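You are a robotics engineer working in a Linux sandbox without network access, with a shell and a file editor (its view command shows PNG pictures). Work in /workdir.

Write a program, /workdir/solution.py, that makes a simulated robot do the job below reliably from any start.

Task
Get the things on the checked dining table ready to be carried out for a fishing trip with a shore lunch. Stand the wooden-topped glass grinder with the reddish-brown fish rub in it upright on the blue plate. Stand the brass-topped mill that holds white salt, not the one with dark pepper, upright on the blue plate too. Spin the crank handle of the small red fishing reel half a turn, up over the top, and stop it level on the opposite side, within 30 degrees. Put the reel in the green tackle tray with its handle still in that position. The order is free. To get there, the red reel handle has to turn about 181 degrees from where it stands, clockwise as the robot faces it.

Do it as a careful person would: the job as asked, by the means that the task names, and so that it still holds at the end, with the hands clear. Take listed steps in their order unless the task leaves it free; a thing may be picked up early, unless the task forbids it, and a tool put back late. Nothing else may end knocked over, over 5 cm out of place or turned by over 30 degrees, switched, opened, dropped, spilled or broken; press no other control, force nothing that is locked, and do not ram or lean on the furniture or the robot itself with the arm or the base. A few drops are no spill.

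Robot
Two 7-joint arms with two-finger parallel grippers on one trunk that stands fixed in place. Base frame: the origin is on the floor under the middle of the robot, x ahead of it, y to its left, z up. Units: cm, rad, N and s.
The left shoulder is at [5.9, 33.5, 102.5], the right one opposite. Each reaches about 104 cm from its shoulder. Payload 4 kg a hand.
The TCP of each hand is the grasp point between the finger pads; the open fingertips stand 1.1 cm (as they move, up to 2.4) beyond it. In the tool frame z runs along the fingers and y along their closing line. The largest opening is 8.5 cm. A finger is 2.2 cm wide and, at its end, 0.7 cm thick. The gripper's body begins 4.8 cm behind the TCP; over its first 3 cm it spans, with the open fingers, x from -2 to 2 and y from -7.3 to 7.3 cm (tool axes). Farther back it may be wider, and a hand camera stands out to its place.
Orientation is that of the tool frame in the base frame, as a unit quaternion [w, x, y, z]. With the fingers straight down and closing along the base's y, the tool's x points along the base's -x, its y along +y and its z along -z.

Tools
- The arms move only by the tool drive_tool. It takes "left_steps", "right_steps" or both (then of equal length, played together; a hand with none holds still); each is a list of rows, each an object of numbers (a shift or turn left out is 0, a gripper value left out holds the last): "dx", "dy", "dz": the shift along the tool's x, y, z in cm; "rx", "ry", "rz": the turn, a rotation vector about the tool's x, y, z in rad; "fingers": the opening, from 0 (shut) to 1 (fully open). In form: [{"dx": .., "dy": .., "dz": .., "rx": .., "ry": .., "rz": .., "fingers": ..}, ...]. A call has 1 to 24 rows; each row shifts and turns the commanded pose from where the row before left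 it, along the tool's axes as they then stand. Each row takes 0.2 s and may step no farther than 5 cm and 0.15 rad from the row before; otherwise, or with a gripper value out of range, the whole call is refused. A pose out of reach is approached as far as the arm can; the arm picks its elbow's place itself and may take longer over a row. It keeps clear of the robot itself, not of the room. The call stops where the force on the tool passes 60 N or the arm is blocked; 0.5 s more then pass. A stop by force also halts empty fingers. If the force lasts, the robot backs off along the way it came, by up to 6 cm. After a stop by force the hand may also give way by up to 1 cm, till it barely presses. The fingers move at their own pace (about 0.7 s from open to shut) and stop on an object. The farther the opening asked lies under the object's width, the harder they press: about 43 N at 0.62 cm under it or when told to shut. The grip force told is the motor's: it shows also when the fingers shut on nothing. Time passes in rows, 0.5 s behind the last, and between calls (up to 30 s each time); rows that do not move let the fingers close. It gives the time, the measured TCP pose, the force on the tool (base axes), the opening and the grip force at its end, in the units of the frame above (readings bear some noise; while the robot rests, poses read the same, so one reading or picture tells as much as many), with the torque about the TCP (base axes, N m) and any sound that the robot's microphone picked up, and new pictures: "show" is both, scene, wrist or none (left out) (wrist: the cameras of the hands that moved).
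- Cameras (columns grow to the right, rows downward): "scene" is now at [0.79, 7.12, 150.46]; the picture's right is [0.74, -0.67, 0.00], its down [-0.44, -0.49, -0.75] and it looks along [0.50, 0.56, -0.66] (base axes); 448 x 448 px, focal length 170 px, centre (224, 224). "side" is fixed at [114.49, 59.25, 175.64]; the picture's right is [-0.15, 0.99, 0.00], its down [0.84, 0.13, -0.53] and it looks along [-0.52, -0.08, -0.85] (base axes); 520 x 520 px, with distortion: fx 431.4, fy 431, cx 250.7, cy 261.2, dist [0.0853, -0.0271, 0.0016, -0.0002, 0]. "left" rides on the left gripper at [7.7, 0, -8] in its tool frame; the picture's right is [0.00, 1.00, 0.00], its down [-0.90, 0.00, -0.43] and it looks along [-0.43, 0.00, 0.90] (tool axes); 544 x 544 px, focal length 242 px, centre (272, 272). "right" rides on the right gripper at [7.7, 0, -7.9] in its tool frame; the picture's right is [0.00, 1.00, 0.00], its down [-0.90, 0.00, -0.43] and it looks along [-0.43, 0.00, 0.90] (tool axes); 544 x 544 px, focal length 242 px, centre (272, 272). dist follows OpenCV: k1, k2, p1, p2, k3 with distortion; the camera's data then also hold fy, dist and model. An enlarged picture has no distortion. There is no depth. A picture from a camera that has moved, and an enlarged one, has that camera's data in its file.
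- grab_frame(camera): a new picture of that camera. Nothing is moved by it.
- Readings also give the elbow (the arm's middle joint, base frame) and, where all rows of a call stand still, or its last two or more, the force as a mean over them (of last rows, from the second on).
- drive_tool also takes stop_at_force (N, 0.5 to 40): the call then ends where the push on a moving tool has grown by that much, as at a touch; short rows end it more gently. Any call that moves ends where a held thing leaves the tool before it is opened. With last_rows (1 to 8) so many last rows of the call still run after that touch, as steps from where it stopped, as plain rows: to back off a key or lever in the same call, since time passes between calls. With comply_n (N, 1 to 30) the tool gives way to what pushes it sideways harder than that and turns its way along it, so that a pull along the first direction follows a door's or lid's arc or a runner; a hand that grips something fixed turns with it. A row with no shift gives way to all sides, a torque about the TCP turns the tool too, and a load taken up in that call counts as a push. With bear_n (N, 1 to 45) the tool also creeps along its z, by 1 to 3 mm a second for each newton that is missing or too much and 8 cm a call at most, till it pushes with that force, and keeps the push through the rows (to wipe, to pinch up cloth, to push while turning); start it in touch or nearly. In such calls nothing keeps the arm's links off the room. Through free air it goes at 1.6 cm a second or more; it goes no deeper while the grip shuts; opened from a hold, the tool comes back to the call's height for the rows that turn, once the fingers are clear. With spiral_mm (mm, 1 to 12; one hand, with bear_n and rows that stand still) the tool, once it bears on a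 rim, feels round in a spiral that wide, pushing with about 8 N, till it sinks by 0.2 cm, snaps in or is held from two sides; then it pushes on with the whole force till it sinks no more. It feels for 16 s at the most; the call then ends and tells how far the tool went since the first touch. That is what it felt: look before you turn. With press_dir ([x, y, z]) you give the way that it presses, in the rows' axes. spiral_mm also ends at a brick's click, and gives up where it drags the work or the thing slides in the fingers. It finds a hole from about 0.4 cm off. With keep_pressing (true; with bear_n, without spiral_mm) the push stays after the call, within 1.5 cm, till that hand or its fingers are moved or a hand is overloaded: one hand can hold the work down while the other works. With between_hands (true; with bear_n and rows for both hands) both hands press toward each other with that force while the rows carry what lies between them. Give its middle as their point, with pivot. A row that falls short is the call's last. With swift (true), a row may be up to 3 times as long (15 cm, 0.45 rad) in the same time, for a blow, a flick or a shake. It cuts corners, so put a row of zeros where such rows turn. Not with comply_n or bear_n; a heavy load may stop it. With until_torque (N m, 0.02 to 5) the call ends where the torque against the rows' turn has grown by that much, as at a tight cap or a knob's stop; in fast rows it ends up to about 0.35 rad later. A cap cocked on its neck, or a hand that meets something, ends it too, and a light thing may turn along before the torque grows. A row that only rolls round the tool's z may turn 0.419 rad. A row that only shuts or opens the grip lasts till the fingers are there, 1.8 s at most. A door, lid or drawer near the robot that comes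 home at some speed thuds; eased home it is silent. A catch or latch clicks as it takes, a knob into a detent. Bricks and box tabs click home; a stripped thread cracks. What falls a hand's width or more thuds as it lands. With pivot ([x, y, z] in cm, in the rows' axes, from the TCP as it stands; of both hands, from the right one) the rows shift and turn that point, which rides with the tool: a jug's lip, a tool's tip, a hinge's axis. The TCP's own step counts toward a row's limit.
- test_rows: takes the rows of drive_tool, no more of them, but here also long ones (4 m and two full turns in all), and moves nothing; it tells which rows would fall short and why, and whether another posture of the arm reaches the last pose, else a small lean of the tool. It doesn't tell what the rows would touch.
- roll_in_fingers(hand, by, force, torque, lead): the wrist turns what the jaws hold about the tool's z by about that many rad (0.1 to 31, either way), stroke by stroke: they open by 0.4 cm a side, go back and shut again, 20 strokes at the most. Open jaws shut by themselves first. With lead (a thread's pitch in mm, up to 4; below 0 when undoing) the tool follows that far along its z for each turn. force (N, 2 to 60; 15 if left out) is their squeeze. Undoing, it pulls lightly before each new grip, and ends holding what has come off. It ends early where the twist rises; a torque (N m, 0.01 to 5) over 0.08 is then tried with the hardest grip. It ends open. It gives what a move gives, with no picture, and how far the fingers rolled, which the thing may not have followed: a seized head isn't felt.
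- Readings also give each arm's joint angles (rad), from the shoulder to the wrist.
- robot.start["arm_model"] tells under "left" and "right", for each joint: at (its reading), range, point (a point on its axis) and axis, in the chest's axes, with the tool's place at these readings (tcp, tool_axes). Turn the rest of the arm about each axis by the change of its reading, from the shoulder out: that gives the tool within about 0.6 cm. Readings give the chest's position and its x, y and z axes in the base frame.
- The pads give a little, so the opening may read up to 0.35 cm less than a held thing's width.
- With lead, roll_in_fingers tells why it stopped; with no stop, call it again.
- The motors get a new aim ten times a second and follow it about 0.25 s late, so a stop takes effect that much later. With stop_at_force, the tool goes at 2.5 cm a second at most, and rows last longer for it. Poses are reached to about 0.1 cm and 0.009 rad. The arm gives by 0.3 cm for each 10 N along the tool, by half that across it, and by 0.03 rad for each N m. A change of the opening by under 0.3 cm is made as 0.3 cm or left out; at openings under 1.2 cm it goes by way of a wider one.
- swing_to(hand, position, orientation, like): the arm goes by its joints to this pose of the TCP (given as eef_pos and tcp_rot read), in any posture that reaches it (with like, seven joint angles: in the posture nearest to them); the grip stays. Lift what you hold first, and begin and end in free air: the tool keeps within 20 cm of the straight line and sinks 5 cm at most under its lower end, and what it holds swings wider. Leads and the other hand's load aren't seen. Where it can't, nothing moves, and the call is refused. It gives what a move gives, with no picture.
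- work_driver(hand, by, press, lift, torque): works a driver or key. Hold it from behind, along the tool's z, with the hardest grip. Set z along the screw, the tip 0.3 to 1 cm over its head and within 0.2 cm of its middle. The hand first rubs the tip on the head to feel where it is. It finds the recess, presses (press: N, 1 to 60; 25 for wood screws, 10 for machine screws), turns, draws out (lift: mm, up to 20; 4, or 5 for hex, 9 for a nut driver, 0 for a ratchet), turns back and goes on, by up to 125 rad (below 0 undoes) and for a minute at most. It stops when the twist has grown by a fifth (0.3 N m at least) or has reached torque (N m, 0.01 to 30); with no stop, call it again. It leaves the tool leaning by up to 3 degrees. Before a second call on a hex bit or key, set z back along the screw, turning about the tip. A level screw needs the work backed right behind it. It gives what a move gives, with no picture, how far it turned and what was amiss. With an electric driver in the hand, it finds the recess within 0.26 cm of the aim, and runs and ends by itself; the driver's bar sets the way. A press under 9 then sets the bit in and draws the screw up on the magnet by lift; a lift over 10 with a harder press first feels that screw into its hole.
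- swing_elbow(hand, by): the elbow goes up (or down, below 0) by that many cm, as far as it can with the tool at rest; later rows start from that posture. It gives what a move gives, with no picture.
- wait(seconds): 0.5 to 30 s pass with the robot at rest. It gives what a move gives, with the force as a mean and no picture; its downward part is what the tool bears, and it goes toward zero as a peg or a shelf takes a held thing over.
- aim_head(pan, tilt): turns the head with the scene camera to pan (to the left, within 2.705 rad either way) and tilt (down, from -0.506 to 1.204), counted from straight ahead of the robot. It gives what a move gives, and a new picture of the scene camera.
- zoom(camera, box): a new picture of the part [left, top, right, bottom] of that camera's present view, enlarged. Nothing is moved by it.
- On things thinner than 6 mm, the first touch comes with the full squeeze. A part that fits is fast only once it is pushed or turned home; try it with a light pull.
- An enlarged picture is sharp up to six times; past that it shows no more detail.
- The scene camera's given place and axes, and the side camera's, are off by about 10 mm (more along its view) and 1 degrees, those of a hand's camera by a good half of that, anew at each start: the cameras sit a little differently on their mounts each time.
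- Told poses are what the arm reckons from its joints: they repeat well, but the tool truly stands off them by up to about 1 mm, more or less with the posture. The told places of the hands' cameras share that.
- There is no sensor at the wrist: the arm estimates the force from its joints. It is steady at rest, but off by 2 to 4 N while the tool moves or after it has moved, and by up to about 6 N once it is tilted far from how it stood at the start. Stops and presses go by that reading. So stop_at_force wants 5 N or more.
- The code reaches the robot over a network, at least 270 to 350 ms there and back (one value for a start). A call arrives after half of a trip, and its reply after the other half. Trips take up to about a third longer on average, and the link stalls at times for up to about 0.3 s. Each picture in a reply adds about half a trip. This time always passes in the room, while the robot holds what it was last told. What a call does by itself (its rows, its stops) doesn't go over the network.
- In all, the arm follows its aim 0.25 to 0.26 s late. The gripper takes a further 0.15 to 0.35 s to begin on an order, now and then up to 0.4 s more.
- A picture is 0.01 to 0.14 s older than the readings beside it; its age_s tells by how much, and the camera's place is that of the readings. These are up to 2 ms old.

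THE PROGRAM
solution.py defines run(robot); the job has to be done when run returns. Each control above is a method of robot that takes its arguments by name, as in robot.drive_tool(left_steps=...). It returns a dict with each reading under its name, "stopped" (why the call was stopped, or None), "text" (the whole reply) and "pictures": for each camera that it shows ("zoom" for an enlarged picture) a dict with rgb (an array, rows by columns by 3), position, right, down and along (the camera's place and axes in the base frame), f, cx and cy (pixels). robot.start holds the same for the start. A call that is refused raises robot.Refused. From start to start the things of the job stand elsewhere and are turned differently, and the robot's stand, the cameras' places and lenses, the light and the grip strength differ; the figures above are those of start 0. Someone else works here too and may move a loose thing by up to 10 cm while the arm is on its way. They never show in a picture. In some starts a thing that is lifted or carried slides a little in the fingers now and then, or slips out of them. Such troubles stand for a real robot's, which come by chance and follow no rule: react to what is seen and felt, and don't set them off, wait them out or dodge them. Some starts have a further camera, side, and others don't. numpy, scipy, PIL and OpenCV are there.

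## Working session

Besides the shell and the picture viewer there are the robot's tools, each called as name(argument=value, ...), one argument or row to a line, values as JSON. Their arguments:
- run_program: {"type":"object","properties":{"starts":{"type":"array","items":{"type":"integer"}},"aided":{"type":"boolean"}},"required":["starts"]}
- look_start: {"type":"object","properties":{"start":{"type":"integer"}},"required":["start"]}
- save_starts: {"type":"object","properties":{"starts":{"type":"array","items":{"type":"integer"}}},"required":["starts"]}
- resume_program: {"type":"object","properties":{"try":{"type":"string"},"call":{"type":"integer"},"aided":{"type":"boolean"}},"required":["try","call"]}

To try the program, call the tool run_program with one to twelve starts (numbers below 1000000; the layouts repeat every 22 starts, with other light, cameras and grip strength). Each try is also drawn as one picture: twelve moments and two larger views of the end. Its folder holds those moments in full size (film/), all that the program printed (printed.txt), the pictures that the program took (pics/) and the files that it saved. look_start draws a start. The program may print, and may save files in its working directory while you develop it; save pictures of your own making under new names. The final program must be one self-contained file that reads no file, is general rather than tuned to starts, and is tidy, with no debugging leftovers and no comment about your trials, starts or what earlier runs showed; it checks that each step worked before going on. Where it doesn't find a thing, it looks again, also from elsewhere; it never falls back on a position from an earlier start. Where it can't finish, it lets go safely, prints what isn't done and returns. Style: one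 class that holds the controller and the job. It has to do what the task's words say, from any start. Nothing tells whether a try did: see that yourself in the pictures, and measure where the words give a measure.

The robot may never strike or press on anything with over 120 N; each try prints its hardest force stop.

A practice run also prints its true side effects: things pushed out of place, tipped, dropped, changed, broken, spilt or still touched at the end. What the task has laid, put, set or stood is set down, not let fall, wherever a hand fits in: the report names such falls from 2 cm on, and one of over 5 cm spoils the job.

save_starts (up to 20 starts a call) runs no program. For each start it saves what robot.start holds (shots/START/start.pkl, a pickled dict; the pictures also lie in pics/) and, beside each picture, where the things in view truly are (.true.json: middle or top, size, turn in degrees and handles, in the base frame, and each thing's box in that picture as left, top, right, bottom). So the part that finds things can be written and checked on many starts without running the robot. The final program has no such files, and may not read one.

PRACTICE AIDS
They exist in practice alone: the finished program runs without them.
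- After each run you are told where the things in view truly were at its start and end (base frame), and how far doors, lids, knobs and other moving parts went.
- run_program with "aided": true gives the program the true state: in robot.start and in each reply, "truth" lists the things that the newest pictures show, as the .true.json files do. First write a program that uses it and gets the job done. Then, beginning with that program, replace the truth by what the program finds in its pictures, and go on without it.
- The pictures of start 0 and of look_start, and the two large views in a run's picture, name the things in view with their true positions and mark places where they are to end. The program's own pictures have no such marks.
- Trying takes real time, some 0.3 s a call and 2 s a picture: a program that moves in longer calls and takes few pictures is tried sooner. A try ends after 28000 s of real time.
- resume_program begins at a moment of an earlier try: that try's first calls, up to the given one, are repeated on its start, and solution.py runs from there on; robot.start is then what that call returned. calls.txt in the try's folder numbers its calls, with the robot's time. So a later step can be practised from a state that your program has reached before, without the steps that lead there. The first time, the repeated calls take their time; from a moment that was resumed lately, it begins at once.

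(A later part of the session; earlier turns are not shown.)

```bash
cd /workdir && cat src/b_vision.py
```

```text
# ---------------------------------------------------------------- pictures

def make_view(camera, picture, tool=None, gap=None):
    """A picture with its camera's told pose and, for a hand's camera, the tool's pose and opening."""
    rgb, focal, centre = picture["rgb"], picture["f"], np.array([picture["cx"], picture["cy"]])
    if picture.get("dist") is not None:
        lens = np.array([[focal, 0, centre[0]], [0, picture.get("fy", focal), centre[1]], [0, 0, 1]])
        plain = np.array([[focal, 0, centre[0]], [0, focal, centre[1]], [0, 0, 1]])
        rgb = cv2.undistort(rgb, lens, np.asarray(picture["dist"], float), None, plain)
    axes = np.column_stack([picture["right"], picture["down"], picture["along"]])
    told = np.array(picture["position"], float), Rotation.from_matrix(axes).as_matrix()
    view = SimpleNamespace(camera=camera, rgb=rgb, focal=focal, centre=centre - 0.5, told=told, pose=told,
                           tool=tool, gap=gap)
    mark_hand(view)
    return view


def remount(view, mount):
    """Correct the told pose by the camera's shift and turn on its mount."""
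    view.pose = compose(view.told, (mount[:3], turn(mount[3:])))


def mark_hand(view):
    """Note which pixels the camera's own gripper leaves open."""
    hidden = np.zeros(view.rgb.shape[:2], np.uint8)
    if view.tool is not None:
        for points in hand_outline(view.gap):
            paint(hidden, project(view, view.tool[0] + points @ view.tool[1].T), 1)
    view.open = 1 - hidden.astype(np.float32)


def project(view, points):
    local = (points - view.pose[0]) @ view.pose[1]
    return view.centre + view.focal * local[..., :2] / np.maximum(local[..., 2:], 0.5)


def depth_of(view, point):
    return (point - view.pose[0]) @ view.pose[1][:, 2]


def on_plane(view, pixels, z):
    """Where the pixels' rays meet the level plane at height z."""
    slopes = (pixels - view.centre) / view.focal
    rays = np.concatenate([slopes, np.ones_like(slopes[..., :1])], -1) @ view.pose[1].T
    return view.pose[0] + rays * (z - view.pose[0][2]) / rays[..., 2:]


def sample(view, image, points):
    """The image's values at a 2D array of points; 0 outside of it."""
    pixels = np.clip(project(view, points), -9, 9999).astype(np.float32)
    return cv2.remap(image, pixels[..., 0], pixels[..., 1], cv2.INTER_LINEAR)


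def paint(canvas, pixels, value):
    """Fill the convex hull of the pixels."""
    if len(pixels):
        hull = cv2.convexHull(np.round(np.clip(pixels, -20000, 20000) * 16).astype(np.int32))
        cv2.fillConvexPoly(canvas, hull, value, cv2.LINE_8, 4)


def blur(image, sigma):
    return cv2.GaussianBlur(image, (0, 0), sigma)


def tints(logs):
    """Redness, blueness and lightness from logarithmic colour."""
    return np.stack([logs[..., 0] - logs[..., 1], logs[..., 2] - logs[..., 1], logs[..., 1]], -1)


def mark_colours(view, cloth):
    """Balance the picture on the cloth's half-tone checks and rate each pixel for the things' colours."""
    tint = tints(np.log(blur(view.rgb.astype(np.float32), 0.7) + 6))
    grid = plane_grid(view.pose[0] - 70, view.pose[0] + 70, 0.7, cloth.z)
    shade, plain = cloth_shades(cloth, grid)
    usable = (shade == 1) & plain & on_cloth(cloth, grid) & (sample(view, view.open, grid) > 0.99)
    seen = sample(view, tint, grid)[usable]
    white = np.array([0.25, -0.05, 5.0])
    for spread in (0.25, 0.12):
        alike = np.all(np.abs(seen - white)[:, :2] < spread, axis=1)
        if alike.sum() > 30:
            white = np.median(seen[alike], axis=0)
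    view.tint = (tint - white - [0.03, -0.15, 0.2]).astype(np.float32)
    pixels = np.stack(np.meshgrid(*map(np.arange, view.open.shape[::-1])), -1) + 1e-3
    in_check = cloth_shades(cloth, on_plane(view, pixels, cloth.z))[0] == 2
    view.blue_checks = cv2.dilate(in_check.astype(np.float32), np.ones((3, 3), np.uint8))
    red, blue = view.tint[..., 0], view.tint[..., 1]
    view.colours = {
        "red": expit((red + 0.6 * np.minimum(blue, 0) - 0.6) / 0.12),
        "green": expit((-red - 0.2) / 0.06) * expit((-blue - 0.05) / 0.06),
        "blue": expit((blue - 0.36) / 0.05),
        "brass": expit((-blue - 0.5) / 0.08) * expit((red + 0.1) / 0.05) * expit((0.8 - red) / 0.05),
        "wood": expit((-blue - 0.14) / 0.04) * expit((blue + 0.62) / 0.06)
                * expit((red - 0.02) / 0.04) * expit((0.55 - red) / 0.05),
    }


# ---------------------------------------------------------------- the checked cloth

def find_checks(view, z):
    """Pixels of the middles of the cloth's whole blue checks."""
    step = 0.2
    grid = plane_grid(view.pose[0] - 120, view.pose[0] + 120, step, z)
    rgb = sample(view, view.rgb.astype(np.float32), grid) + 9
    seen = sample(view, view.open, grid) > 0.99
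    blue = ((rgb[..., 2] > 1.22 * rgb[..., 0]) & seen).astype(np.uint8)
    blue = cv2.morphologyEx(blue, cv2.MORPH_OPEN, np.ones((3, 3), np.uint8))
    cut_off = cv2.dilate((~seen).astype(np.uint8), np.ones((7, 7), np.uint8))
    middles = []
    for contour in cv2.findContours(blue, cv2.RETR_EXTERNAL, cv2.CHAIN_APPROX_NONE)[0]:
        short, long = np.sort(cv2.minAreaRect(contour)[1]) * step
        moments = cv2.moments(contour)
        square = 4 < short and long < min(7, short + 0.7) and moments["m00"] * step ** 2 > 0.85 * short * long
        if square and not cut_off[contour[:, 0, 1], contour[:, 0, 0]].any():
            middles.append(grid[0, 0] + step * np.array([moments["m01"], moments["m10"], 0]) / moments["m00"])
    return project(view, np.reshape(middles, (-1, 3)))


def find_pad_marks(views):
    """Find the light strips beside the open finger pads: points in the tool frame, and their pixels."""
    view = views[0]
    light = np.log(blur(np.mean([v.rgb[..., 1] for v in views], axis=0).astype(np.float32), 0.6) + 10)
    along, across = np.linspace(-2.2, 0.7, 16), np.linspace(4.52, 4.86, 6)
    edges = [(box((1.1,), (4.4 * side,), along), [0, 0.06 * side, 0]) for side in (1, -1)]
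    edges += [(box((1.1,), across * side, (-2.55,)), [0, 0, 0.09]) for side in (1, -1)]
    best = np.zeros(3)
    for step in (0.07, 0.015):
        shifts = best + box(*[step * np.arange(-7, 8)] * 3)
        contrast = 0
        for points, inward in edges:
            bright, dark = (sample(view, light, view.tool[0] + (shifts[:, None] + points + offset) @ view.tool[1].T)
                            for offset in (np.array(inward), -np.array(inward)))
            contrast = contrast + np.mean(bright - dark, axis=1) / len(edges)
        best = shifts[np.argmax(contrast)]
    if contrast.max() < 0.2:
        return np.zeros((0, 3)), np.zeros((0, 2))
    marks = box((1.1,), (-4.4, 4.4), (-2.55, 0.7))
    return marks, project(view, view.tool[0] + (marks + best) @ view.tool[1].T)


def calibrate(views):
    """Find each hand camera's seat on its mount, and the cloth, from checks seen in several views."""
    checks = [find_checks(view, USUAL_TABLE_HEIGHT) for view in views]
    eyes = np.concatenate([np.tile(view.pose[0], (len(found), 1)) for view, found in zip(views, checks)])
    own = {hand: [view for view in views if view.camera == hand] for hand in HANDS}
    usual = np.r_[np.zeros(12), USUAL_TABLE_HEIGHT]
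    spread = np.r_[np.tile([0.6, 0.6, 0.9, 0.01, 0.01, 0.01], 2), 2.0]

    def places(unknowns):
        for view in views:
            remount(view, unknowns[:6] if view.camera == HANDS[0] else unknowns[6:12])
        return np.concatenate([on_plane(view, found, unknowns[12]) for view, found in zip(views, checks)])

    def errors(unknowns, pairs, pad_marks):
        points = places(unknowns)
        blurring = np.sum((points - eyes) ** 2, axis=1)[pairs].mean(axis=1, keepdims=True) / 150 ** 2
        terms = [(points[pairs[:, 0], :2] - points[pairs[:, 1], :2]) / blurring, (unknowns - usual) / spread]
        for hand, (marks, pixels) in pad_marks.items():
            view = own[hand][0]
            terms += [project(view, view.tool[0] + marks @ view.tool[1].T) - pixels] * 6
        return np.concatenate([term.ravel() for term in terms])

    unknowns, pad_marks = usual, {}
    for gate in (3.5, 1.5, 0.7):
        pairs = cKDTree(places(unknowns)).query_pairs(gate, output_type="ndarray")
        if len(pairs) < 40:
            raise Trouble("too little of the checked cloth is in view")
        if gate < 1:
            pad_marks = {hand: find_pad_marks(own[hand]) for hand in HANDS}
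        unknowns = least_squares(errors, unknowns, loss="soft_l1", x_scale=spread, args=(pairs, pad_marks)).x
    points = places(unknowns)
    return dict(zip(HANDS, unknowns[:12].reshape(2, 6))), fit_cloth(points[np.unique(pairs)])


def fit_cloth(checks):
    """The lattice of the blue checks, and how far it extends."""
    points = checks[:, :2]
    pairs = cKDTree(points).query_pairs(13, output_type="ndarray")
    steps = (points[pairs[:, 0]] - points[pairs[:, 1]]) @ [1, 1j]
    steps = steps[np.abs(steps) > 8]
    basis = np.median(np.abs(steps)) * turn(np.angle(np.mean(steps ** 4)) / 4 * UP)[:2, :2].T
    origin = points[np.argmin(np.linalg.norm(points - points.mean(axis=0), axis=1))]
    for _ in range(3):
        cells = np.round((points - origin) @ np.linalg.inv(basis))
        solution = np.linalg.lstsq(np.c_[cells, np.ones(len(cells))], points, rcond=None)[0]
        basis, origin = solution[:2], solution[2]
    return SimpleNamespace(z=checks[0, 2], origin=origin, to_cells=np.linalg.inv(basis),
                           low=cells.min(axis=0) - 0.25, high=cells.max(axis=0) + 0.25)


def cloth_shades(cloth, points):
    """The cloth's shade at the points (0 cream, 1 half-tone, 2 blue), and where it is clear of a border."""
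    cells = (points[..., :2] - cloth.origin) @ cloth.to_cells
    offset = np.abs(cells - np.round(cells))
    return (offset < 0.25).sum(axis=-1), np.all(np.abs(offset - 0.25) > 0.035, axis=-1)


def on_cloth(cloth, points, beyond=0.0):
    """Whether the points lie among the blue checks that were seen, or within so many periods of them."""
    cells = (points[..., :2] - cloth.origin) @ cloth.to_cells
    return np.all((cells > cloth.low - beyond) & (cells < cloth.high + beyond), axis=-1)


def bare_cloth(view, cloth, grid, ignored):
    """Where on the table's grid this view shows the cloth's pattern, and where it can tell at all."""
    seen = (sample(view, view.open * (1 - ignored), grid) > 0.99) & on_cloth(cloth, grid, 0.5)
    shade, plain = cloth_shades(cloth, grid)
    usable = seen & plain
    if any(np.sum(usable & (shade == k)) < 50 for k in range(3)):
        return np.zeros_like(seen), np.zeros_like(seen)
    actual = np.log(sample(view, blur(view.rgb.astype(np.float32), 0.7), grid) + 40)
    expected = np.array([np.median(actual[usable & (shade == k)], axis=0) for k in range(3)])[shade]
    weight = usable.astype(np.float32)[..., None]
    share = cv2.blur(weight, (11, 11))

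    def mean(image):
        return cv2.blur(image * weight, (11, 11)) / (share[..., None] + 1e-6)

    def covariance(a, b):
        return (mean(a * b) - mean(a) * mean(b)).mean(axis=-1)

    own, model = covariance(actual, actual), covariance(expected, expected)
    matches = ((covariance(actual, expected) > 0.85 * np.sqrt(np.abs(own * model)))
               & (own < 2.2 * model) & (own > 0.3 * model) & (share > 0.35) & (model > 5e-4))
    return seen & (cv2.dilate(matches.astype(np.uint8), np.ones((9, 9), np.uint8)) > 0), seen


def carve_heights(views, cloth, grid, things):
    """Heights over the grid of whatever hides the cloth from nearly all views, apart from the known things."""
    step = grid[1, 0, 0] - grid[0, 0, 0]
    maps = []
    for view in views:
        known = np.zeros(view.open.shape, np.uint8)
        for thing in things:
            paint(known, outline(view, np.concatenate([points for _, points in parts_of(thing)])), 1)
        known = cv2.dilate(known, np.ones((7, 7), np.uint8))
        maps.append(np.dstack([*bare_cloth(view, cloth, grid, known), np.zeros(grid.shape[:2])]).astype(np.uint8))
    heights = np.zeros(grid.shape[:2])
    standing = on_cloth(cloth, grid)
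    for height in np.arange(2.0, 26.0):
        counts = 0
        for view, bare in zip(views, maps):
            scale = (view.pose[0][2] - cloth.z) / (view.pose[0][2] - cloth.z - height)
            row, column = (1 - scale) * (view.pose[0][:2] - grid[0, 0, :2]) / step
            counts = counts + cv2.warpAffine(bare, np.array([[scale, 0, column], [0, scale, row]]), heights.shape[::-1],
                                             flags=cv2.INTER_NEAREST | cv2.WARP_INVERSE_MAP)
        standing &= (counts[..., 0] <= 0.15 * counts[..., 1]) & (counts[..., 1] >= 2)
        heights[standing] = height + 0.5
    return heights


# ---------------------------------------------------------------- finding and fitting things

def outline(view, points):
    """The pixels of those of the points that lie before the camera."""
    return project(view, points[depth_of(view, points) > 1])


def draw(view, parts, shape, corner=(0, 0), scale=1.0):
    """Render parts, far ones first: each pixel gets its part's number, counted from 1."""
    canvas = np.zeros(shape, np.uint8)
    distances = [np.linalg.norm(points.mean(axis=0) - view.pose[0]) for _, points in parts]
    for k in np.argsort(distances)[::-1]:
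        paint(canvas, (outline(view, parts[k][1]) - corner) * scale, int(k) + 1)
    return canvas


def cut_window(view, thing, others, margin):
    """The view's colour evidence round the thing, less what the hand, nearer things or look-alikes cover."""
    points = np.concatenate([part for _, part in parts_of(thing)])
    pixels, limit = outline(view, points), view.open.shape[::-1]
    if len(pixels) < 3:
        return None
    distance = np.linalg.norm(points.mean(axis=0) - view.pose[0])
    per_cm = view.focal / max(depth_of(view, points.mean(axis=0)), 0.7 * distance)
    corner = np.maximum(pixels.min(axis=0) - margin * per_cm, 0)
    extent = np.minimum(pixels.max(axis=0) + margin * per_cm, limit) - corner
    if extent.min() < 8:
        return None
    scale = 170 / extent.max()
    size = tuple(int(n) + 1 for n in extent * scale)
    warp = np.array([[scale, 0, -corner[0] * scale], [0, scale, -corner[1] * scale]])
    colours = {colour for colour, _ in parts_of(thing)} - {None}
    covering = [(colour, part) for other in others if other.kind not in FLOOR_HEIGHTS for colour, part in parts_of(other)
                if thing.kind in FLOOR_HEIGHTS or colour in colours
                or np.linalg.norm(part.mean(axis=0) - view.pose[0]) < distance - 1.5]
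    inside = cv2.warpAffine(np.ones_like(view.open), warp, size) * (draw(view, covering, size[::-1], corner, scale) == 0)
    unhidden = cv2.warpAffine(view.open, warp, size)
    window = SimpleNamespace(view=view, corner=corner, scale=scale, shape=size[::-1], maps={})
    for colour in colours:
        rating = cv2.warpAffine(view.colours[colour], warp, size)
        valid = inside * np.maximum(unhidden, rating > 0.7)
        if colour == "blue":
            valid *= 1 - cv2.warpAffine(view.blue_checks, warp, size)
        sigma = max(0.5 * per_cm * scale, 3.0)
        surround = blur(rating * valid, sigma) / (blur(valid, sigma) + 1e-3)
        evidence = valid * (rating - surround + 0.3 * (rating - 0.5))
        window.maps[colour] = SimpleNamespace(rating=rating, valid=valid, evidence=evidence.ravel(), sigma=sigma)
    return window


def cut_windows(views, thing, others, margin):
    return [window for view in views if (window := cut_window(view, thing, others, margin))]


def agreement(windows, thing):
    """How well the thing's coloured parts cover their colours' evidence."""
    parts = parts_of(thing)
    total = 0.0
    for window in windows:
        numbers = draw(window.view, parts, window.shape, window.corner, window.scale).ravel()
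        for colour, maps in window.maps.items():
            sums = np.bincount(numbers, maps.evidence, len(parts) + 1)[1:]
            total += sum(value for value, part in zip(sums, parts) if part[0] == colour)
    return total


def quality(windows, thing, colour=None):
    """The share of the thing's visible coloured parts that shows the colour, less the share round them."""
    parts = parts_of(thing)
    colour = colour or parts[0][0]
    shows = np.array([False] + [part[0] == colour for part in parts])
    sums = np.zeros((2, 2))
    for window in windows:
        maps = window.maps[colour]
        inner = shows[draw(window.view, parts, window.shape, window.corner, window.scale)]
        rim = (blur(inner.astype(np.float32), maps.sigma) > 0.1) & ~inner
        sums += [[np.sum((maps.rating * maps.valid)[area]), np.sum(maps.valid[area])] for area in (inner, rim)]
    return sums[0, 0] / (sums[0, 1] + 30) - sums[1, 0] / (sums[1, 1] + 30)


def refine(views, thing, freedoms, others=(), reach=0.8):
    """Fit the thing to the views by a pattern search; each freedom moves it by about a cm for a unit."""
    windows = cut_windows(views, thing, others, 1.5 + 2 * reach)
    best = agreement(windows, thing)
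    step = reach
    while windows and step > 0.03:
        for _ in range(5):
            before = best
            for freedom, amount in product(freedoms, (step, -step)):
                trial = freedom(thing, amount)
                score = agreement(windows, trial)
                if score > best:
                    thing, best = trial, score
            if best == before:
                break
        step /= 2
    return changed(thing, quality=quality(windows, thing), score=best,
                   knob_quality=0.0 if thing.crank is None else quality(windows, thing, "wood"))


def sliding(direction):
    return lambda thing, amount: changed(thing, pose=shifted(thing.pose, amount * np.asarray(direction, float)))


def spinning(axis, about=(0, 0, 0), lever=4.0):
    """The freedom to turn about an axis of the base frame through a point of the thing's own frame."""
    def freedom(thing, amount):
        position, rotation = thing.pose
        turned = turn(np.asarray(axis) * amount / lever) @ rotation
        return changed(thing, pose=(position + (rotation - turned) @ about, turned))
    return freedom


def pitching(thing, amount):
    return spinning(thing.pose[1][:, 0], SPOOL_HEIGHT * UP)(thing, amount)


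def cranking(thing, amount):
    return changed(thing, crank=thing.crank + amount / CRANK_RADIUS)


def level_freedoms(thing):
    """The ways in which a standing thing may have moved."""
    freedoms = [sliding((1, 0, 0)), sliding((0, 1, 0))]
    if thing.kind in ("tray", "reel"):
        freedoms.append(spinning(UP, SPOOL_HEIGHT * UP, lever=10.0 if thing.kind == "tray" else 4.0))
    return freedoms


def colour_peaks(views, cloth, kind, covering, near=None):
    """Places on the table where the views agree on a patch of the kind's colour, best first."""
    step, colour, (height, radius, least) = 0.5, SHAPES[kind][0][0], SEARCHES[kind][:3]
    middle, half = (np.zeros(2), 135) if near is None else (near[:2], 16 + radius)
    grid = plane_grid(middle - half, middle + half, step, cloth.z + height)
    seen = [sample(view, view.open * (draw(view, covering, view.open.shape) == 0), grid) for view in views]
    total = sum(sample(view, view.colours[colour], grid) * weight for view, weight in zip(views, seen))
    disc = cv2.getStructuringElement(cv2.MORPH_ELLIPSE, (2 * int(radius / step) + 1,) * 2).astype(np.float32)
    total, count = (cv2.filter2D(image, -1, disc / disc.sum()) for image in (total, sum(seen)))
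    rating = total / np.maximum(count, min(1.6, 0.6 * len(views))) * on_cloth(cloth, grid, 0.6)
    rating *= np.min([np.linalg.norm(grid - shoulder, axis=-1) for shoulder in SHOULDERS.values()], axis=0) < 114
    peaks = []
    while rating.max() > least and len(peaks) < 10:
        peak = grid[np.unravel_index(np.argmax(rating), rating.shape)]
        rating[np.linalg.norm(grid - peak, axis=-1) < 2 * radius] = 0
        peaks.append(peak - height * UP)
    return peaks


def find_crank(views, reel, others, sides=(0, np.pi)):
    """Tell on which side of the reel the knob is and at what angle, and fit the whole reel."""
    trials = []
    for flip in sides:
        side = changed(reel, pose=(reel.pose[0], reel.pose[1] @ turn(flip * UP)), crank=0.0)
        windows = cut_windows(views, side, others, 3.0)
        for angle in np.radians(np.arange(-84, 270, 12)):
            trial = changed(side, crank=angle)
            trials.append((quality(windows, trial, "wood"), trial))
    reel = max(trials, key=lambda trial: trial[0])[1]
    return refine(views, reel, level_freedoms(reel) + [cranking], others, reach=0.3)


# For each kind: the height and radius of its patch of colour, the least share of that patch,
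# the turns to try, and the least quality of a fit.
SEARCHES = {
    "mill": (7.0, 2.5, 0.35, (0,), 0.35),
    "grinder": (10.0, 2.0, 0.2, (0,), 0.28),
    "plate": (2.1, 9.0, 0.45, (0,), 0.35),
    "tray": (2.0, 7.0, 0.5, np.radians(range(0, 180, 20)), 0.5),
    "reel": (4.0, 3.5, 0.11, np.radians(range(0, 180, 20)), 0.25),
}


def views_of(views, point):
    """The closest views that show the point."""
    closest = sorted(views, key=lambda view: np.linalg.norm(view.pose[0] - point))
    return ([view for view in closest if sample(view, view.open, point[None, None]) > 0.5] or closest)[:6]


def settle_reel(views, cloth, reel, others):
    """Tell how the reel rests: on its foot, rolled over, or propped up on its crank or on something else."""
    middle, heading = placed(reel.pose, SPOOL_HEIGHT * UP), heading_of(reel.pose[1][:, 1]) - np.pi / 2
    floor, windows = floor_under(middle, cloth.z, others), cut_windows(views, reel, others, 3.5)

    def laid(yaw, pitch, roll):
        rotation = Rotation.from_euler("ZXY", (yaw, pitch, roll)).as_matrix()
        trial = changed(reel, pose=(middle - SPOOL_HEIGHT * rotation[:, 2], rotation))
        return sliding(UP)(trial, floor - lowest(trial))

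    fits = [refine(views, laid(heading, 0, roll), level_freedoms(reel), others, 0.5)
            for roll in (0, TIPPED_ROLL, -TIPPED_ROLL)]
    for pitch in (0, *FALLEN_PITCHES):
        fit = laid(heading, pitch, 0)
        for reach in (1.0, 0.5):
            spun = spinning(UP, SPOOL_HEIGHT * UP, lever=1.0)
            fit = max((spun(fit, yaw) for yaw in np.radians(range(0, 360, 20))), key=lambda trial: agreement(windows, trial))
            fit = refine(views, fit, level_freedoms(reel) + [sliding(UP), pitching], others, reach)
        if lowest(fit) > floor - 1.0 and (not upright(fit) or fit.pose[0][2] > floor + 0.5):
            fits.append(fit)
    scores = np.array([agreement(windows, fit) for fit in fits])
    scores[0] += 0.1 * abs(scores[0])
    return fits[np.argmax(scores)]


def settle(views, cloth, thing, others):
    """Fit the thing as it rests; a mill or grinder may stand on the table, on the plate or higher up."""
    if thing.kind == "reel":
        return settle_reel(views, cloth, thing, others)
    if thing.kind not in FLOOR_HEIGHTS:
        thing = refine(views, thing, level_freedoms(thing) + [sliding(UP)], others, 0.5)
        clearance = lowest(thing) - floor_under(thing.pose[0], cloth.z, others)
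        if abs(clearance) < 0.9:
            thing = sliding(UP)(thing, -clearance)
    return refine(views, thing, level_freedoms(thing), others, 0.4)


def find_kind(views, cloth, kind, others, near=None):
    """All things of this kind that the views show, best first."""
    height, _, _, yaws, good = SEARCHES[kind]
    covering = [part for other in others if other.kind not in FLOOR_HEIGHTS for part in parts_of(other)]
    found = []
    for peak in colour_peaks(views, cloth, kind, covering if kind in FLOOR_HEIGHTS else [], near):
        if kind == "grinder" and any(other.kind == "mill" and apart(other.pose[0], peak) < 4.5 for other in others):
            continue
        chosen = views_of(views, peak + height * UP)
        peak = peak + (1.5 * UP if kind == "mill" else 0)
        windows = cut_windows(chosen[:3], thing_at(kind, peak), others + found, 5.0)
        offsets = np.zeros((1, 3)) if kind in ("mill", "grinder") else box(*[np.arange(-3, 3.1, 1.0)] * 2, (0,))
        thing = max((thing_at(kind, peak + offset, yaw) for offset, yaw in product(offsets, yaws)),
                    key=lambda trial: agreement(windows, trial))
        thing = refine(chosen, thing, level_freedoms(thing), others + found, 1.0)
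        thing = settle(chosen, cloth, thing, others + found)
        fresh = all(apart(thing.pose[0], other.pose[0]) > 3.5 for other in found)
        if thing.quality > good and fresh and -1.0 < lowest(thing) - cloth.z < 3.2:
            found.append(thing)
    return sorted(found, key=lambda thing: -thing.quality)


def find_all(views, cloth):
    """All things in the views, each fitted once more with the others known."""
    found = []
    for kind in SEARCHES:
        found += find_kind(views, cloth, kind, found)
    for k, thing in enumerate(found):
        others, chosen = found[:k] + found[k + 1:], views_of(views, placed(thing.pose, 4 * UP))
        found[k] = settle(chosen, cloth, thing, others)
        if thing.kind == "reel":
            found[k] = find_crank(chosen, found[k], others)
    return found


def tints_seen(views, thing, region, things):
    """The tints that the views show of a region of the thing, where neither a top nor another thing hides it."""
    parts = [(None, placed(thing.pose, region))]
    parts += [part for other in things if other.kind not in FLOOR_HEIGHTS and other is not thing for part in parts_of(other)]
    if region[:, 2].max() < SHAPES[thing.kind][0][1][:, 2].min():
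        parts.append(parts_of(thing)[0])
    seen = [np.zeros((0, 3))]
    for view in views:
        if depth_of(view, parts[0][1][0]) > 3:
            seen.append(view.tint[(draw(view, parts, view.open.shape) == 1) & (view.open > 0)])
    return np.concatenate(seen)


def likeness(views, thing, things):
    """Above 0 for what the task names: a red reel with its knob, a mill with a white filling,
    a grinder with a reddish filling under warm, light wood."""
    if thing.kind in FLOOR_HEIGHTS:
        return thing.quality
    if thing.kind == "reel":
        return thing.quality + thing.knob_quality - 0.77
    if thing.kind == "mill":
        filling = tints_seen(views, thing, lathe((2.7, 1.2), (2.7, 3.8)), things)
        return np.median(filling[:, 2]) + 1.02 if len(filling) > 30 else -1.0
    filling = tints_seen(views, thing, lathe((1.6, 1.0), (1.6, 3.8)), things)
    beside_label = filling[filling[:, 2] < -0.8]
    top = tints_seen(views, thing, lathe((1.8, 9.5), (1.8, 11.0)), things)
    if min(len(beside_label), len(top)) < 30:
        return -1.0
    return np.median(beside_label[:, 0]) + np.median(top, axis=0) @ [0, -1, 0.4] - 0.2
```

```bash
cd /workdir && cat src/c_plan.py
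```

```text
# ---------------------------------------------------------------- planning

def trace(start, route, step, step_turn):
    """The route's poses after start, filled in to small steps."""
    return [pose for a, b in zip([start] + route, route) for pose in between(a, b, step, step_turn)]


def stacked(poses):
    return np.array([pose[0] for pose in poses]), np.array([pose[1] for pose in poses])


def unit(vectors):
    return vectors / (np.linalg.norm(vectors, axis=-1, keepdims=True) + 1e-9)


def strain(hand, poses):
    """How awkward the tool poses are for the arm with its elbow up; infinite where it can't take them."""
    positions, rotations = stacked(poses)
    fingers = rotations[:, :, 2]
    wrist = positions - WRIST_TO_TCP * fingers - SHOULDERS[hand]
    length, outward = np.linalg.norm(wrist, axis=1), unit(wrist * [1, 1, 0])
    spread = np.arccos(np.clip((length ** 2 + FOREARM ** 2 - UPPER_ARM ** 2) / (2 * length * FOREARM), -1, 1))
    slope = (np.arcsin(wrist[:, 2] / length) - spread)[:, None]
    forearm, top = np.cos(slope) * outward + np.sin(slope) * UP, np.cos(slope) * UP - np.sin(slope) * outward
    in_line = np.sum(forearm * fingers, axis=1)
    top = top - (np.sum(top * fingers, axis=1) / (1.001 + in_line))[:, None] * (forearm + fingers)
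    twist = np.arccos(np.clip(np.sum(unit(top) * rotations[:, :, 0], axis=1), -1, 1))
    bend, out = np.arccos(np.clip(in_line, -1, 1)), np.hypot(wrist[:, 0], wrist[:, 1])
    cost = (np.maximum(length - 64, 0) / 6) ** 2 + (np.maximum(38 - out, 0) / 8) ** 2
    cost += 0.3 * twist ** 2 + (np.maximum(bend - 1.6, 0) / 0.3) ** 2
    possible = (length < 72.6) & (out > 24) & (bend < 2.0) & (twist < 2.5) & (fingers[:, 2] < -0.23)
    return np.where(possible, cost, np.inf)


def gaps(scene, poses, spheres):
    """For each tool pose, the spheres' least distance from the table, the known things and the clutter."""
    positions, rotations = stacked(poses)
    centres = positions[:, None] + spheres[:, :3] @ rotations.transpose(0, 2, 1)
    found = [centres[..., 2] - scene.table_z]
    found += [tree.query(centres, distance_upper_bound=9.0)[0] for tree in (scene.known, scene.clutter)]
    return [(distance - spheres[:, 3]).min(axis=1) for distance in found]


def room_at(scene, points):
    return np.minimum(scene.known.query(points)[0], scene.clutter.query(points)[0])


def crowding(scene, poses, spheres, least=0.2):
    """How close the spheres come to anything; the clutter's outline is generous, so it may be grazed."""
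    table, known, clutter = gaps(scene, poses, spheres)
    cost = 2 * np.exp(-np.maximum(table, 0) / 0.4) + 6 * np.exp(-np.maximum(np.minimum(known, clutter), -2) / 0.8)
    return np.where((table > 0.2) & (known > least) & (clutter > least - 1.2), cost, np.inf)


def visit_costs(scene, hand, poses, gap, hover):
    """The cost of coming to each tool pose along the fingers, from hover cm away."""
    costs = strain(hand, poses)
    live = np.flatnonzero(np.isfinite(costs))
    if len(live):
        lines = [[backed(poses[k], distance) for k in live] for distance in np.linspace(0, hover, 4)]
        costs[live] = np.maximum(costs[live], strain(hand, lines[-1]))
        costs[live] += np.max([crowding(scene, line, hand_spheres(gap)) for line in lines], axis=0)
    return costs


def lifted(pose):
    return shifted(backed(pose, 0.8), UP)


def grasps_of(thing):
    """Ways to grip the thing, each with its cost, the tool's pose, the width between the pads and their opening.

    Grips are deep, and upright pads are preferred: what slips from between them lands on its foot.
    """
    grasps = []

    def add(cost, point, frame, depth, width, room=3.0):
        pose = compose(thing.pose, backed((np.asarray(point, float), frame), depth))
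        grasps.append(SimpleNamespace(cost=cost, pose=pose, width=width, opening=min(width + room, FULL_OPENING)))

    if thing.kind != "reel":
        height, width, tilts = (3.9, 6.9, (1.1, 1.0, 1.2, 1.3)) if thing.kind == "mill" else (6.0, 4.75, (1.0, 0.9, 1.1, 1.2))
        for heading, (rank, tilt) in product(np.radians(range(0, 360, 10)), enumerate(tilts)):
            add(0.15 * rank, height * UP, tool_frame(heading, tilt), 0.3, width)
        return grasps
    for lean, side in product(np.radians(range(-120, 121, 10)), (1, -1)):
        across_discs = turn([0, lean, 0]) @ tool_frame(0, 0) @ turn(np.pi / 2 * (1 - side) * UP)
        near_crank = np.cos(thing.crank - lean - np.pi / 2) > 0.45
        add(1.2 + lean ** 2 + 3 * near_crank, SPOOL_HEIGHT * UP, across_discs, 3.3, 5.45, room=1.6)
    if abs(thing.pose[1][2, 0]) < 0.8:
        for lean, pitch, side in product(np.radians(range(-42, 43, 7)), np.radians((0, -9, 9, -17, 17)), (1, -1)):
            add(14 * lean ** 2 + 6 * pitch ** 2, SPOOL_HEIGHT * UP, reel_frame(lean, pitch, side), 0.75, 4.6)
        for pitch, way, side in product(np.radians(range(25, 90, 10)), (1, -1), (1, -1)):
            add(3 + pitch, (0, -2.2 * way, SPOOL_HEIGHT), reel_frame(0, way * pitch, side), 1.0 - 0.8 * pitch, 6.0)
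    else:
        for aslant, pitch, way, side in product((0, -0.2, 0.2), np.radians(range(0, 61, 15)), (1, -1), (1, -1)):
            frame = reel_frame(np.pi / 2 * np.sign(thing.pose[1][2, 0]) + aslant, way * pitch, side)
            add(3 + pitch + 10 * abs(aslant), (0, -2.0 * way, 3.35), frame, 0.8, 6.6)
    return grasps


def reel_frame(lean, pitch, side):
    """In the reel's frame: fingers down and closing across the crank's axis, pitched towards +y, leant about y."""
    z, x = np.array([0, np.sin(pitch), -np.cos(pitch)]), side * np.array([0, np.cos(pitch), np.sin(pitch)])
    return turn([0, lean, 0]) @ np.column_stack([x, np.cross(z, x), z])


def knob_grasp(reel, crank, lean, pitch, side):
    """The tool pose that pinches the knob near the fingertips, clear of the crank's arm."""
    frame = reel_frame(lean, pitch, side)
    offset = frame @ [-0.3 * side, 0, 0.8 - finger_reach(KNOB_WIDTH)]
    return compose(reel.pose, (crank_pin(crank) + [0, KNOB_Y, 0] + offset, frame))


def stroke_plans(scene, hand, reel, goal, pitches=np.radians((15, 0, 30, 42, 54))):
    """Ranges of lean in which the hand can work the crank all the way to the goal, best first."""
    leans, cranks = np.radians(np.arange(-66, 67, 6)), np.linspace(reel.crank, goal, 4)
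    plans = []
    for pitch, side in product(pitches, (1, -1)):
        poses = [knob_grasp(reel, crank, lean, pitch, side) for lean, crank in product(leans, cranks)]
        costs = visit_costs(scene, hand, poses, KNOB_OPENING, KNOB_HOVER).reshape(len(leans), -1).max(axis=1)
        for steps in (10, 8, 6):
            for k in range(len(leans) - steps):
                cost = costs[k:k + steps + 1].max() + 0.3 * (10 - steps) + 2 * (pitch - 0.2) ** 2 + abs(leans[k + steps // 2])
                plans.append(SimpleNamespace(cost=cost, hand=hand, pitch=pitch, side=side, leans=leans[[k, k + steps]]))
    return sorted((plan for plan in plans if np.isfinite(plan.cost)), key=lambda plan: plan.cost)


def load_spheres(thing, grip):
    """The held thing's surface, as spheres of no size in the tool frame."""
    points = placed(grip, SOLIDS[thing.kind][::2])
    return np.c_[points, np.zeros(len(points))]


def put_options(scene, hand, grip, width, spots):
    """Costs and tool poses for setting the held thing down on the spots, best first."""
    poses = [compose(spot, inverse(grip)) for _, spot in spots]
    if not poses:
        return []
    costs = visit_costs(scene, hand, poses, min(width + RELEASE, FULL_OPENING), HOVER) + [cost for cost, _ in spots]
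    return [(costs[k], poses[k]) for k in np.argsort(costs) if np.isfinite(costs[k])]


def carry_route(scene, hand, start, end, thing, grip, width):
    """The lowest clear way for a load between two tool poses, over bare cloth if it can be; None if there is none."""
    load = load_spheres(thing, grip)
    spheres = np.r_[hand_spheres(width), load]
    middle = (start[0] + end[0]) / 2, turn(turn_of(end[1] @ start[1].T) / 2) @ start[1]
    detours = [np.zeros(3)] + [radius * level(a) for radius, a in product((5, 10, 18), np.radians(range(0, 360, 45)))]
    best, best_cost = None, np.inf
    for height, detour in product((3.3, 4.2, 6.0, 9.0, 14.0, 24.0), detours):
        route = [shifted(pose, max(scene.table_z + height - placed(pose, load[:, :3])[:, 2].min(), 0) * UP)
                 for pose in (start, shifted(middle, detour), end)] + [end]
        cost = 2.0 * height + 0.15 * np.linalg.norm(detour)
        if cost < best_cost:
            poses = trace(start, route, 1.5, 0.08)
            cost += strain(hand, poses).max()
        if cost < best_cost:
            least = np.array([min(apart(pose[0], start[0]), apart(pose[0], end[0]), 4) / 4 - 0.2 for pose in poses])
            cost += 0.1 * crowding(scene, poses, spheres, least).sum()
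            below = np.array([compose(pose, grip)[0] for pose in poses]) * [1, 1, 0] + (scene.table_z + 1.5) * UP
            cost += 0.3 * np.sum(room_at(scene, below) < 4.5)
        if cost < best_cost:
            best, best_cost = route, cost
    return best


def lowered(scene, tool, thing, grip):
    """The tool pose at which the held thing would rest on the table; one that merely leans is stood straight."""
    position, rotation = compose(tool, grip)
    if rotation[2, 2] > 0.75:
        rotation = turn(unit(np.cross(rotation[:, 2], UP)) * np.arccos(min(rotation[2, 2], 1))) @ rotation
    drop = lowest(changed(thing, pose=(position, rotation))) - scene.table_z
    return compose((position - drop * UP, rotation), inverse(grip))


def room_below(scene, tool, thing, grip):
    """How far the held thing would stand from anything if it sank to the table."""
    return min(found[0] for found in gaps(scene, [lowered(scene, tool, thing, grip)], load_spheres(thing, grip))[1:])


def raised(hand, pose, z):
    """The tool pose lifted to at least this height, and drawn towards the shoulder as far as the arm needs."""
    pose = shifted(pose, max(z - pose[0][2], 0) * UP)
    wrist = backed(pose, WRIST_TO_TCP)[0] - SHOULDERS[hand]
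    excess = np.hypot(*wrist[:2]) - np.sqrt(max((UPPER_ARM + FOREARM - 2) ** 2 - wrist[2] ** 2, 0))
    return shifted(pose, -max(excess, 0) * unit(wrist * [1, 1, 0]))


def travel_route(scene, hand, start, end):
    """A way for the empty hand, high over the loose things and clear of the tall ones."""
    spheres = hand_spheres(FULL_OPENING)
    for height in (22, 27, 32):
        route = [raised(hand, pose, scene.table_z + height) for pose in (start, end)]
        if min(np.min(found) for found in gaps(scene, trace(route[0], route[1:], 2.0, 0.1), spheres)) > 3.5:
            break
    return route + [end]


def survey_poses(hand, direction):
    """Tool poses from which this hand's camera sees the table that lies in that direction; the first is out of the way."""
    side = 1 if hand == "left" else -1
    ahead = heading_of(85 * level(direction) - SHOULDERS[hand])
    poses = []
    for aside, radius, z, heading, tilt in (
            (0.75, 62, 120, 0.25, 0.7), (1.15, 70, 120, 0.75, 0.45), (0.85, 58, 122, 1.0, 0.6), (0.4, 56, 114, 0.3, 0.85),
            (0.35, 72, 122, 0.0, 0.55), (-0.05, 70, 118, 0.3, 0.65), (-0.05, 57, 121, 0.05, 0.6)):
        frame = tool_frame(ahead + side * heading, tilt)
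        camera = SHOULDERS[hand] * [1, 1, 0] + radius * level(ahead + side * aside) + z * UP
        poses.append((camera - frame @ CAMERA_IN_TOOL, frame))
    return poses
```

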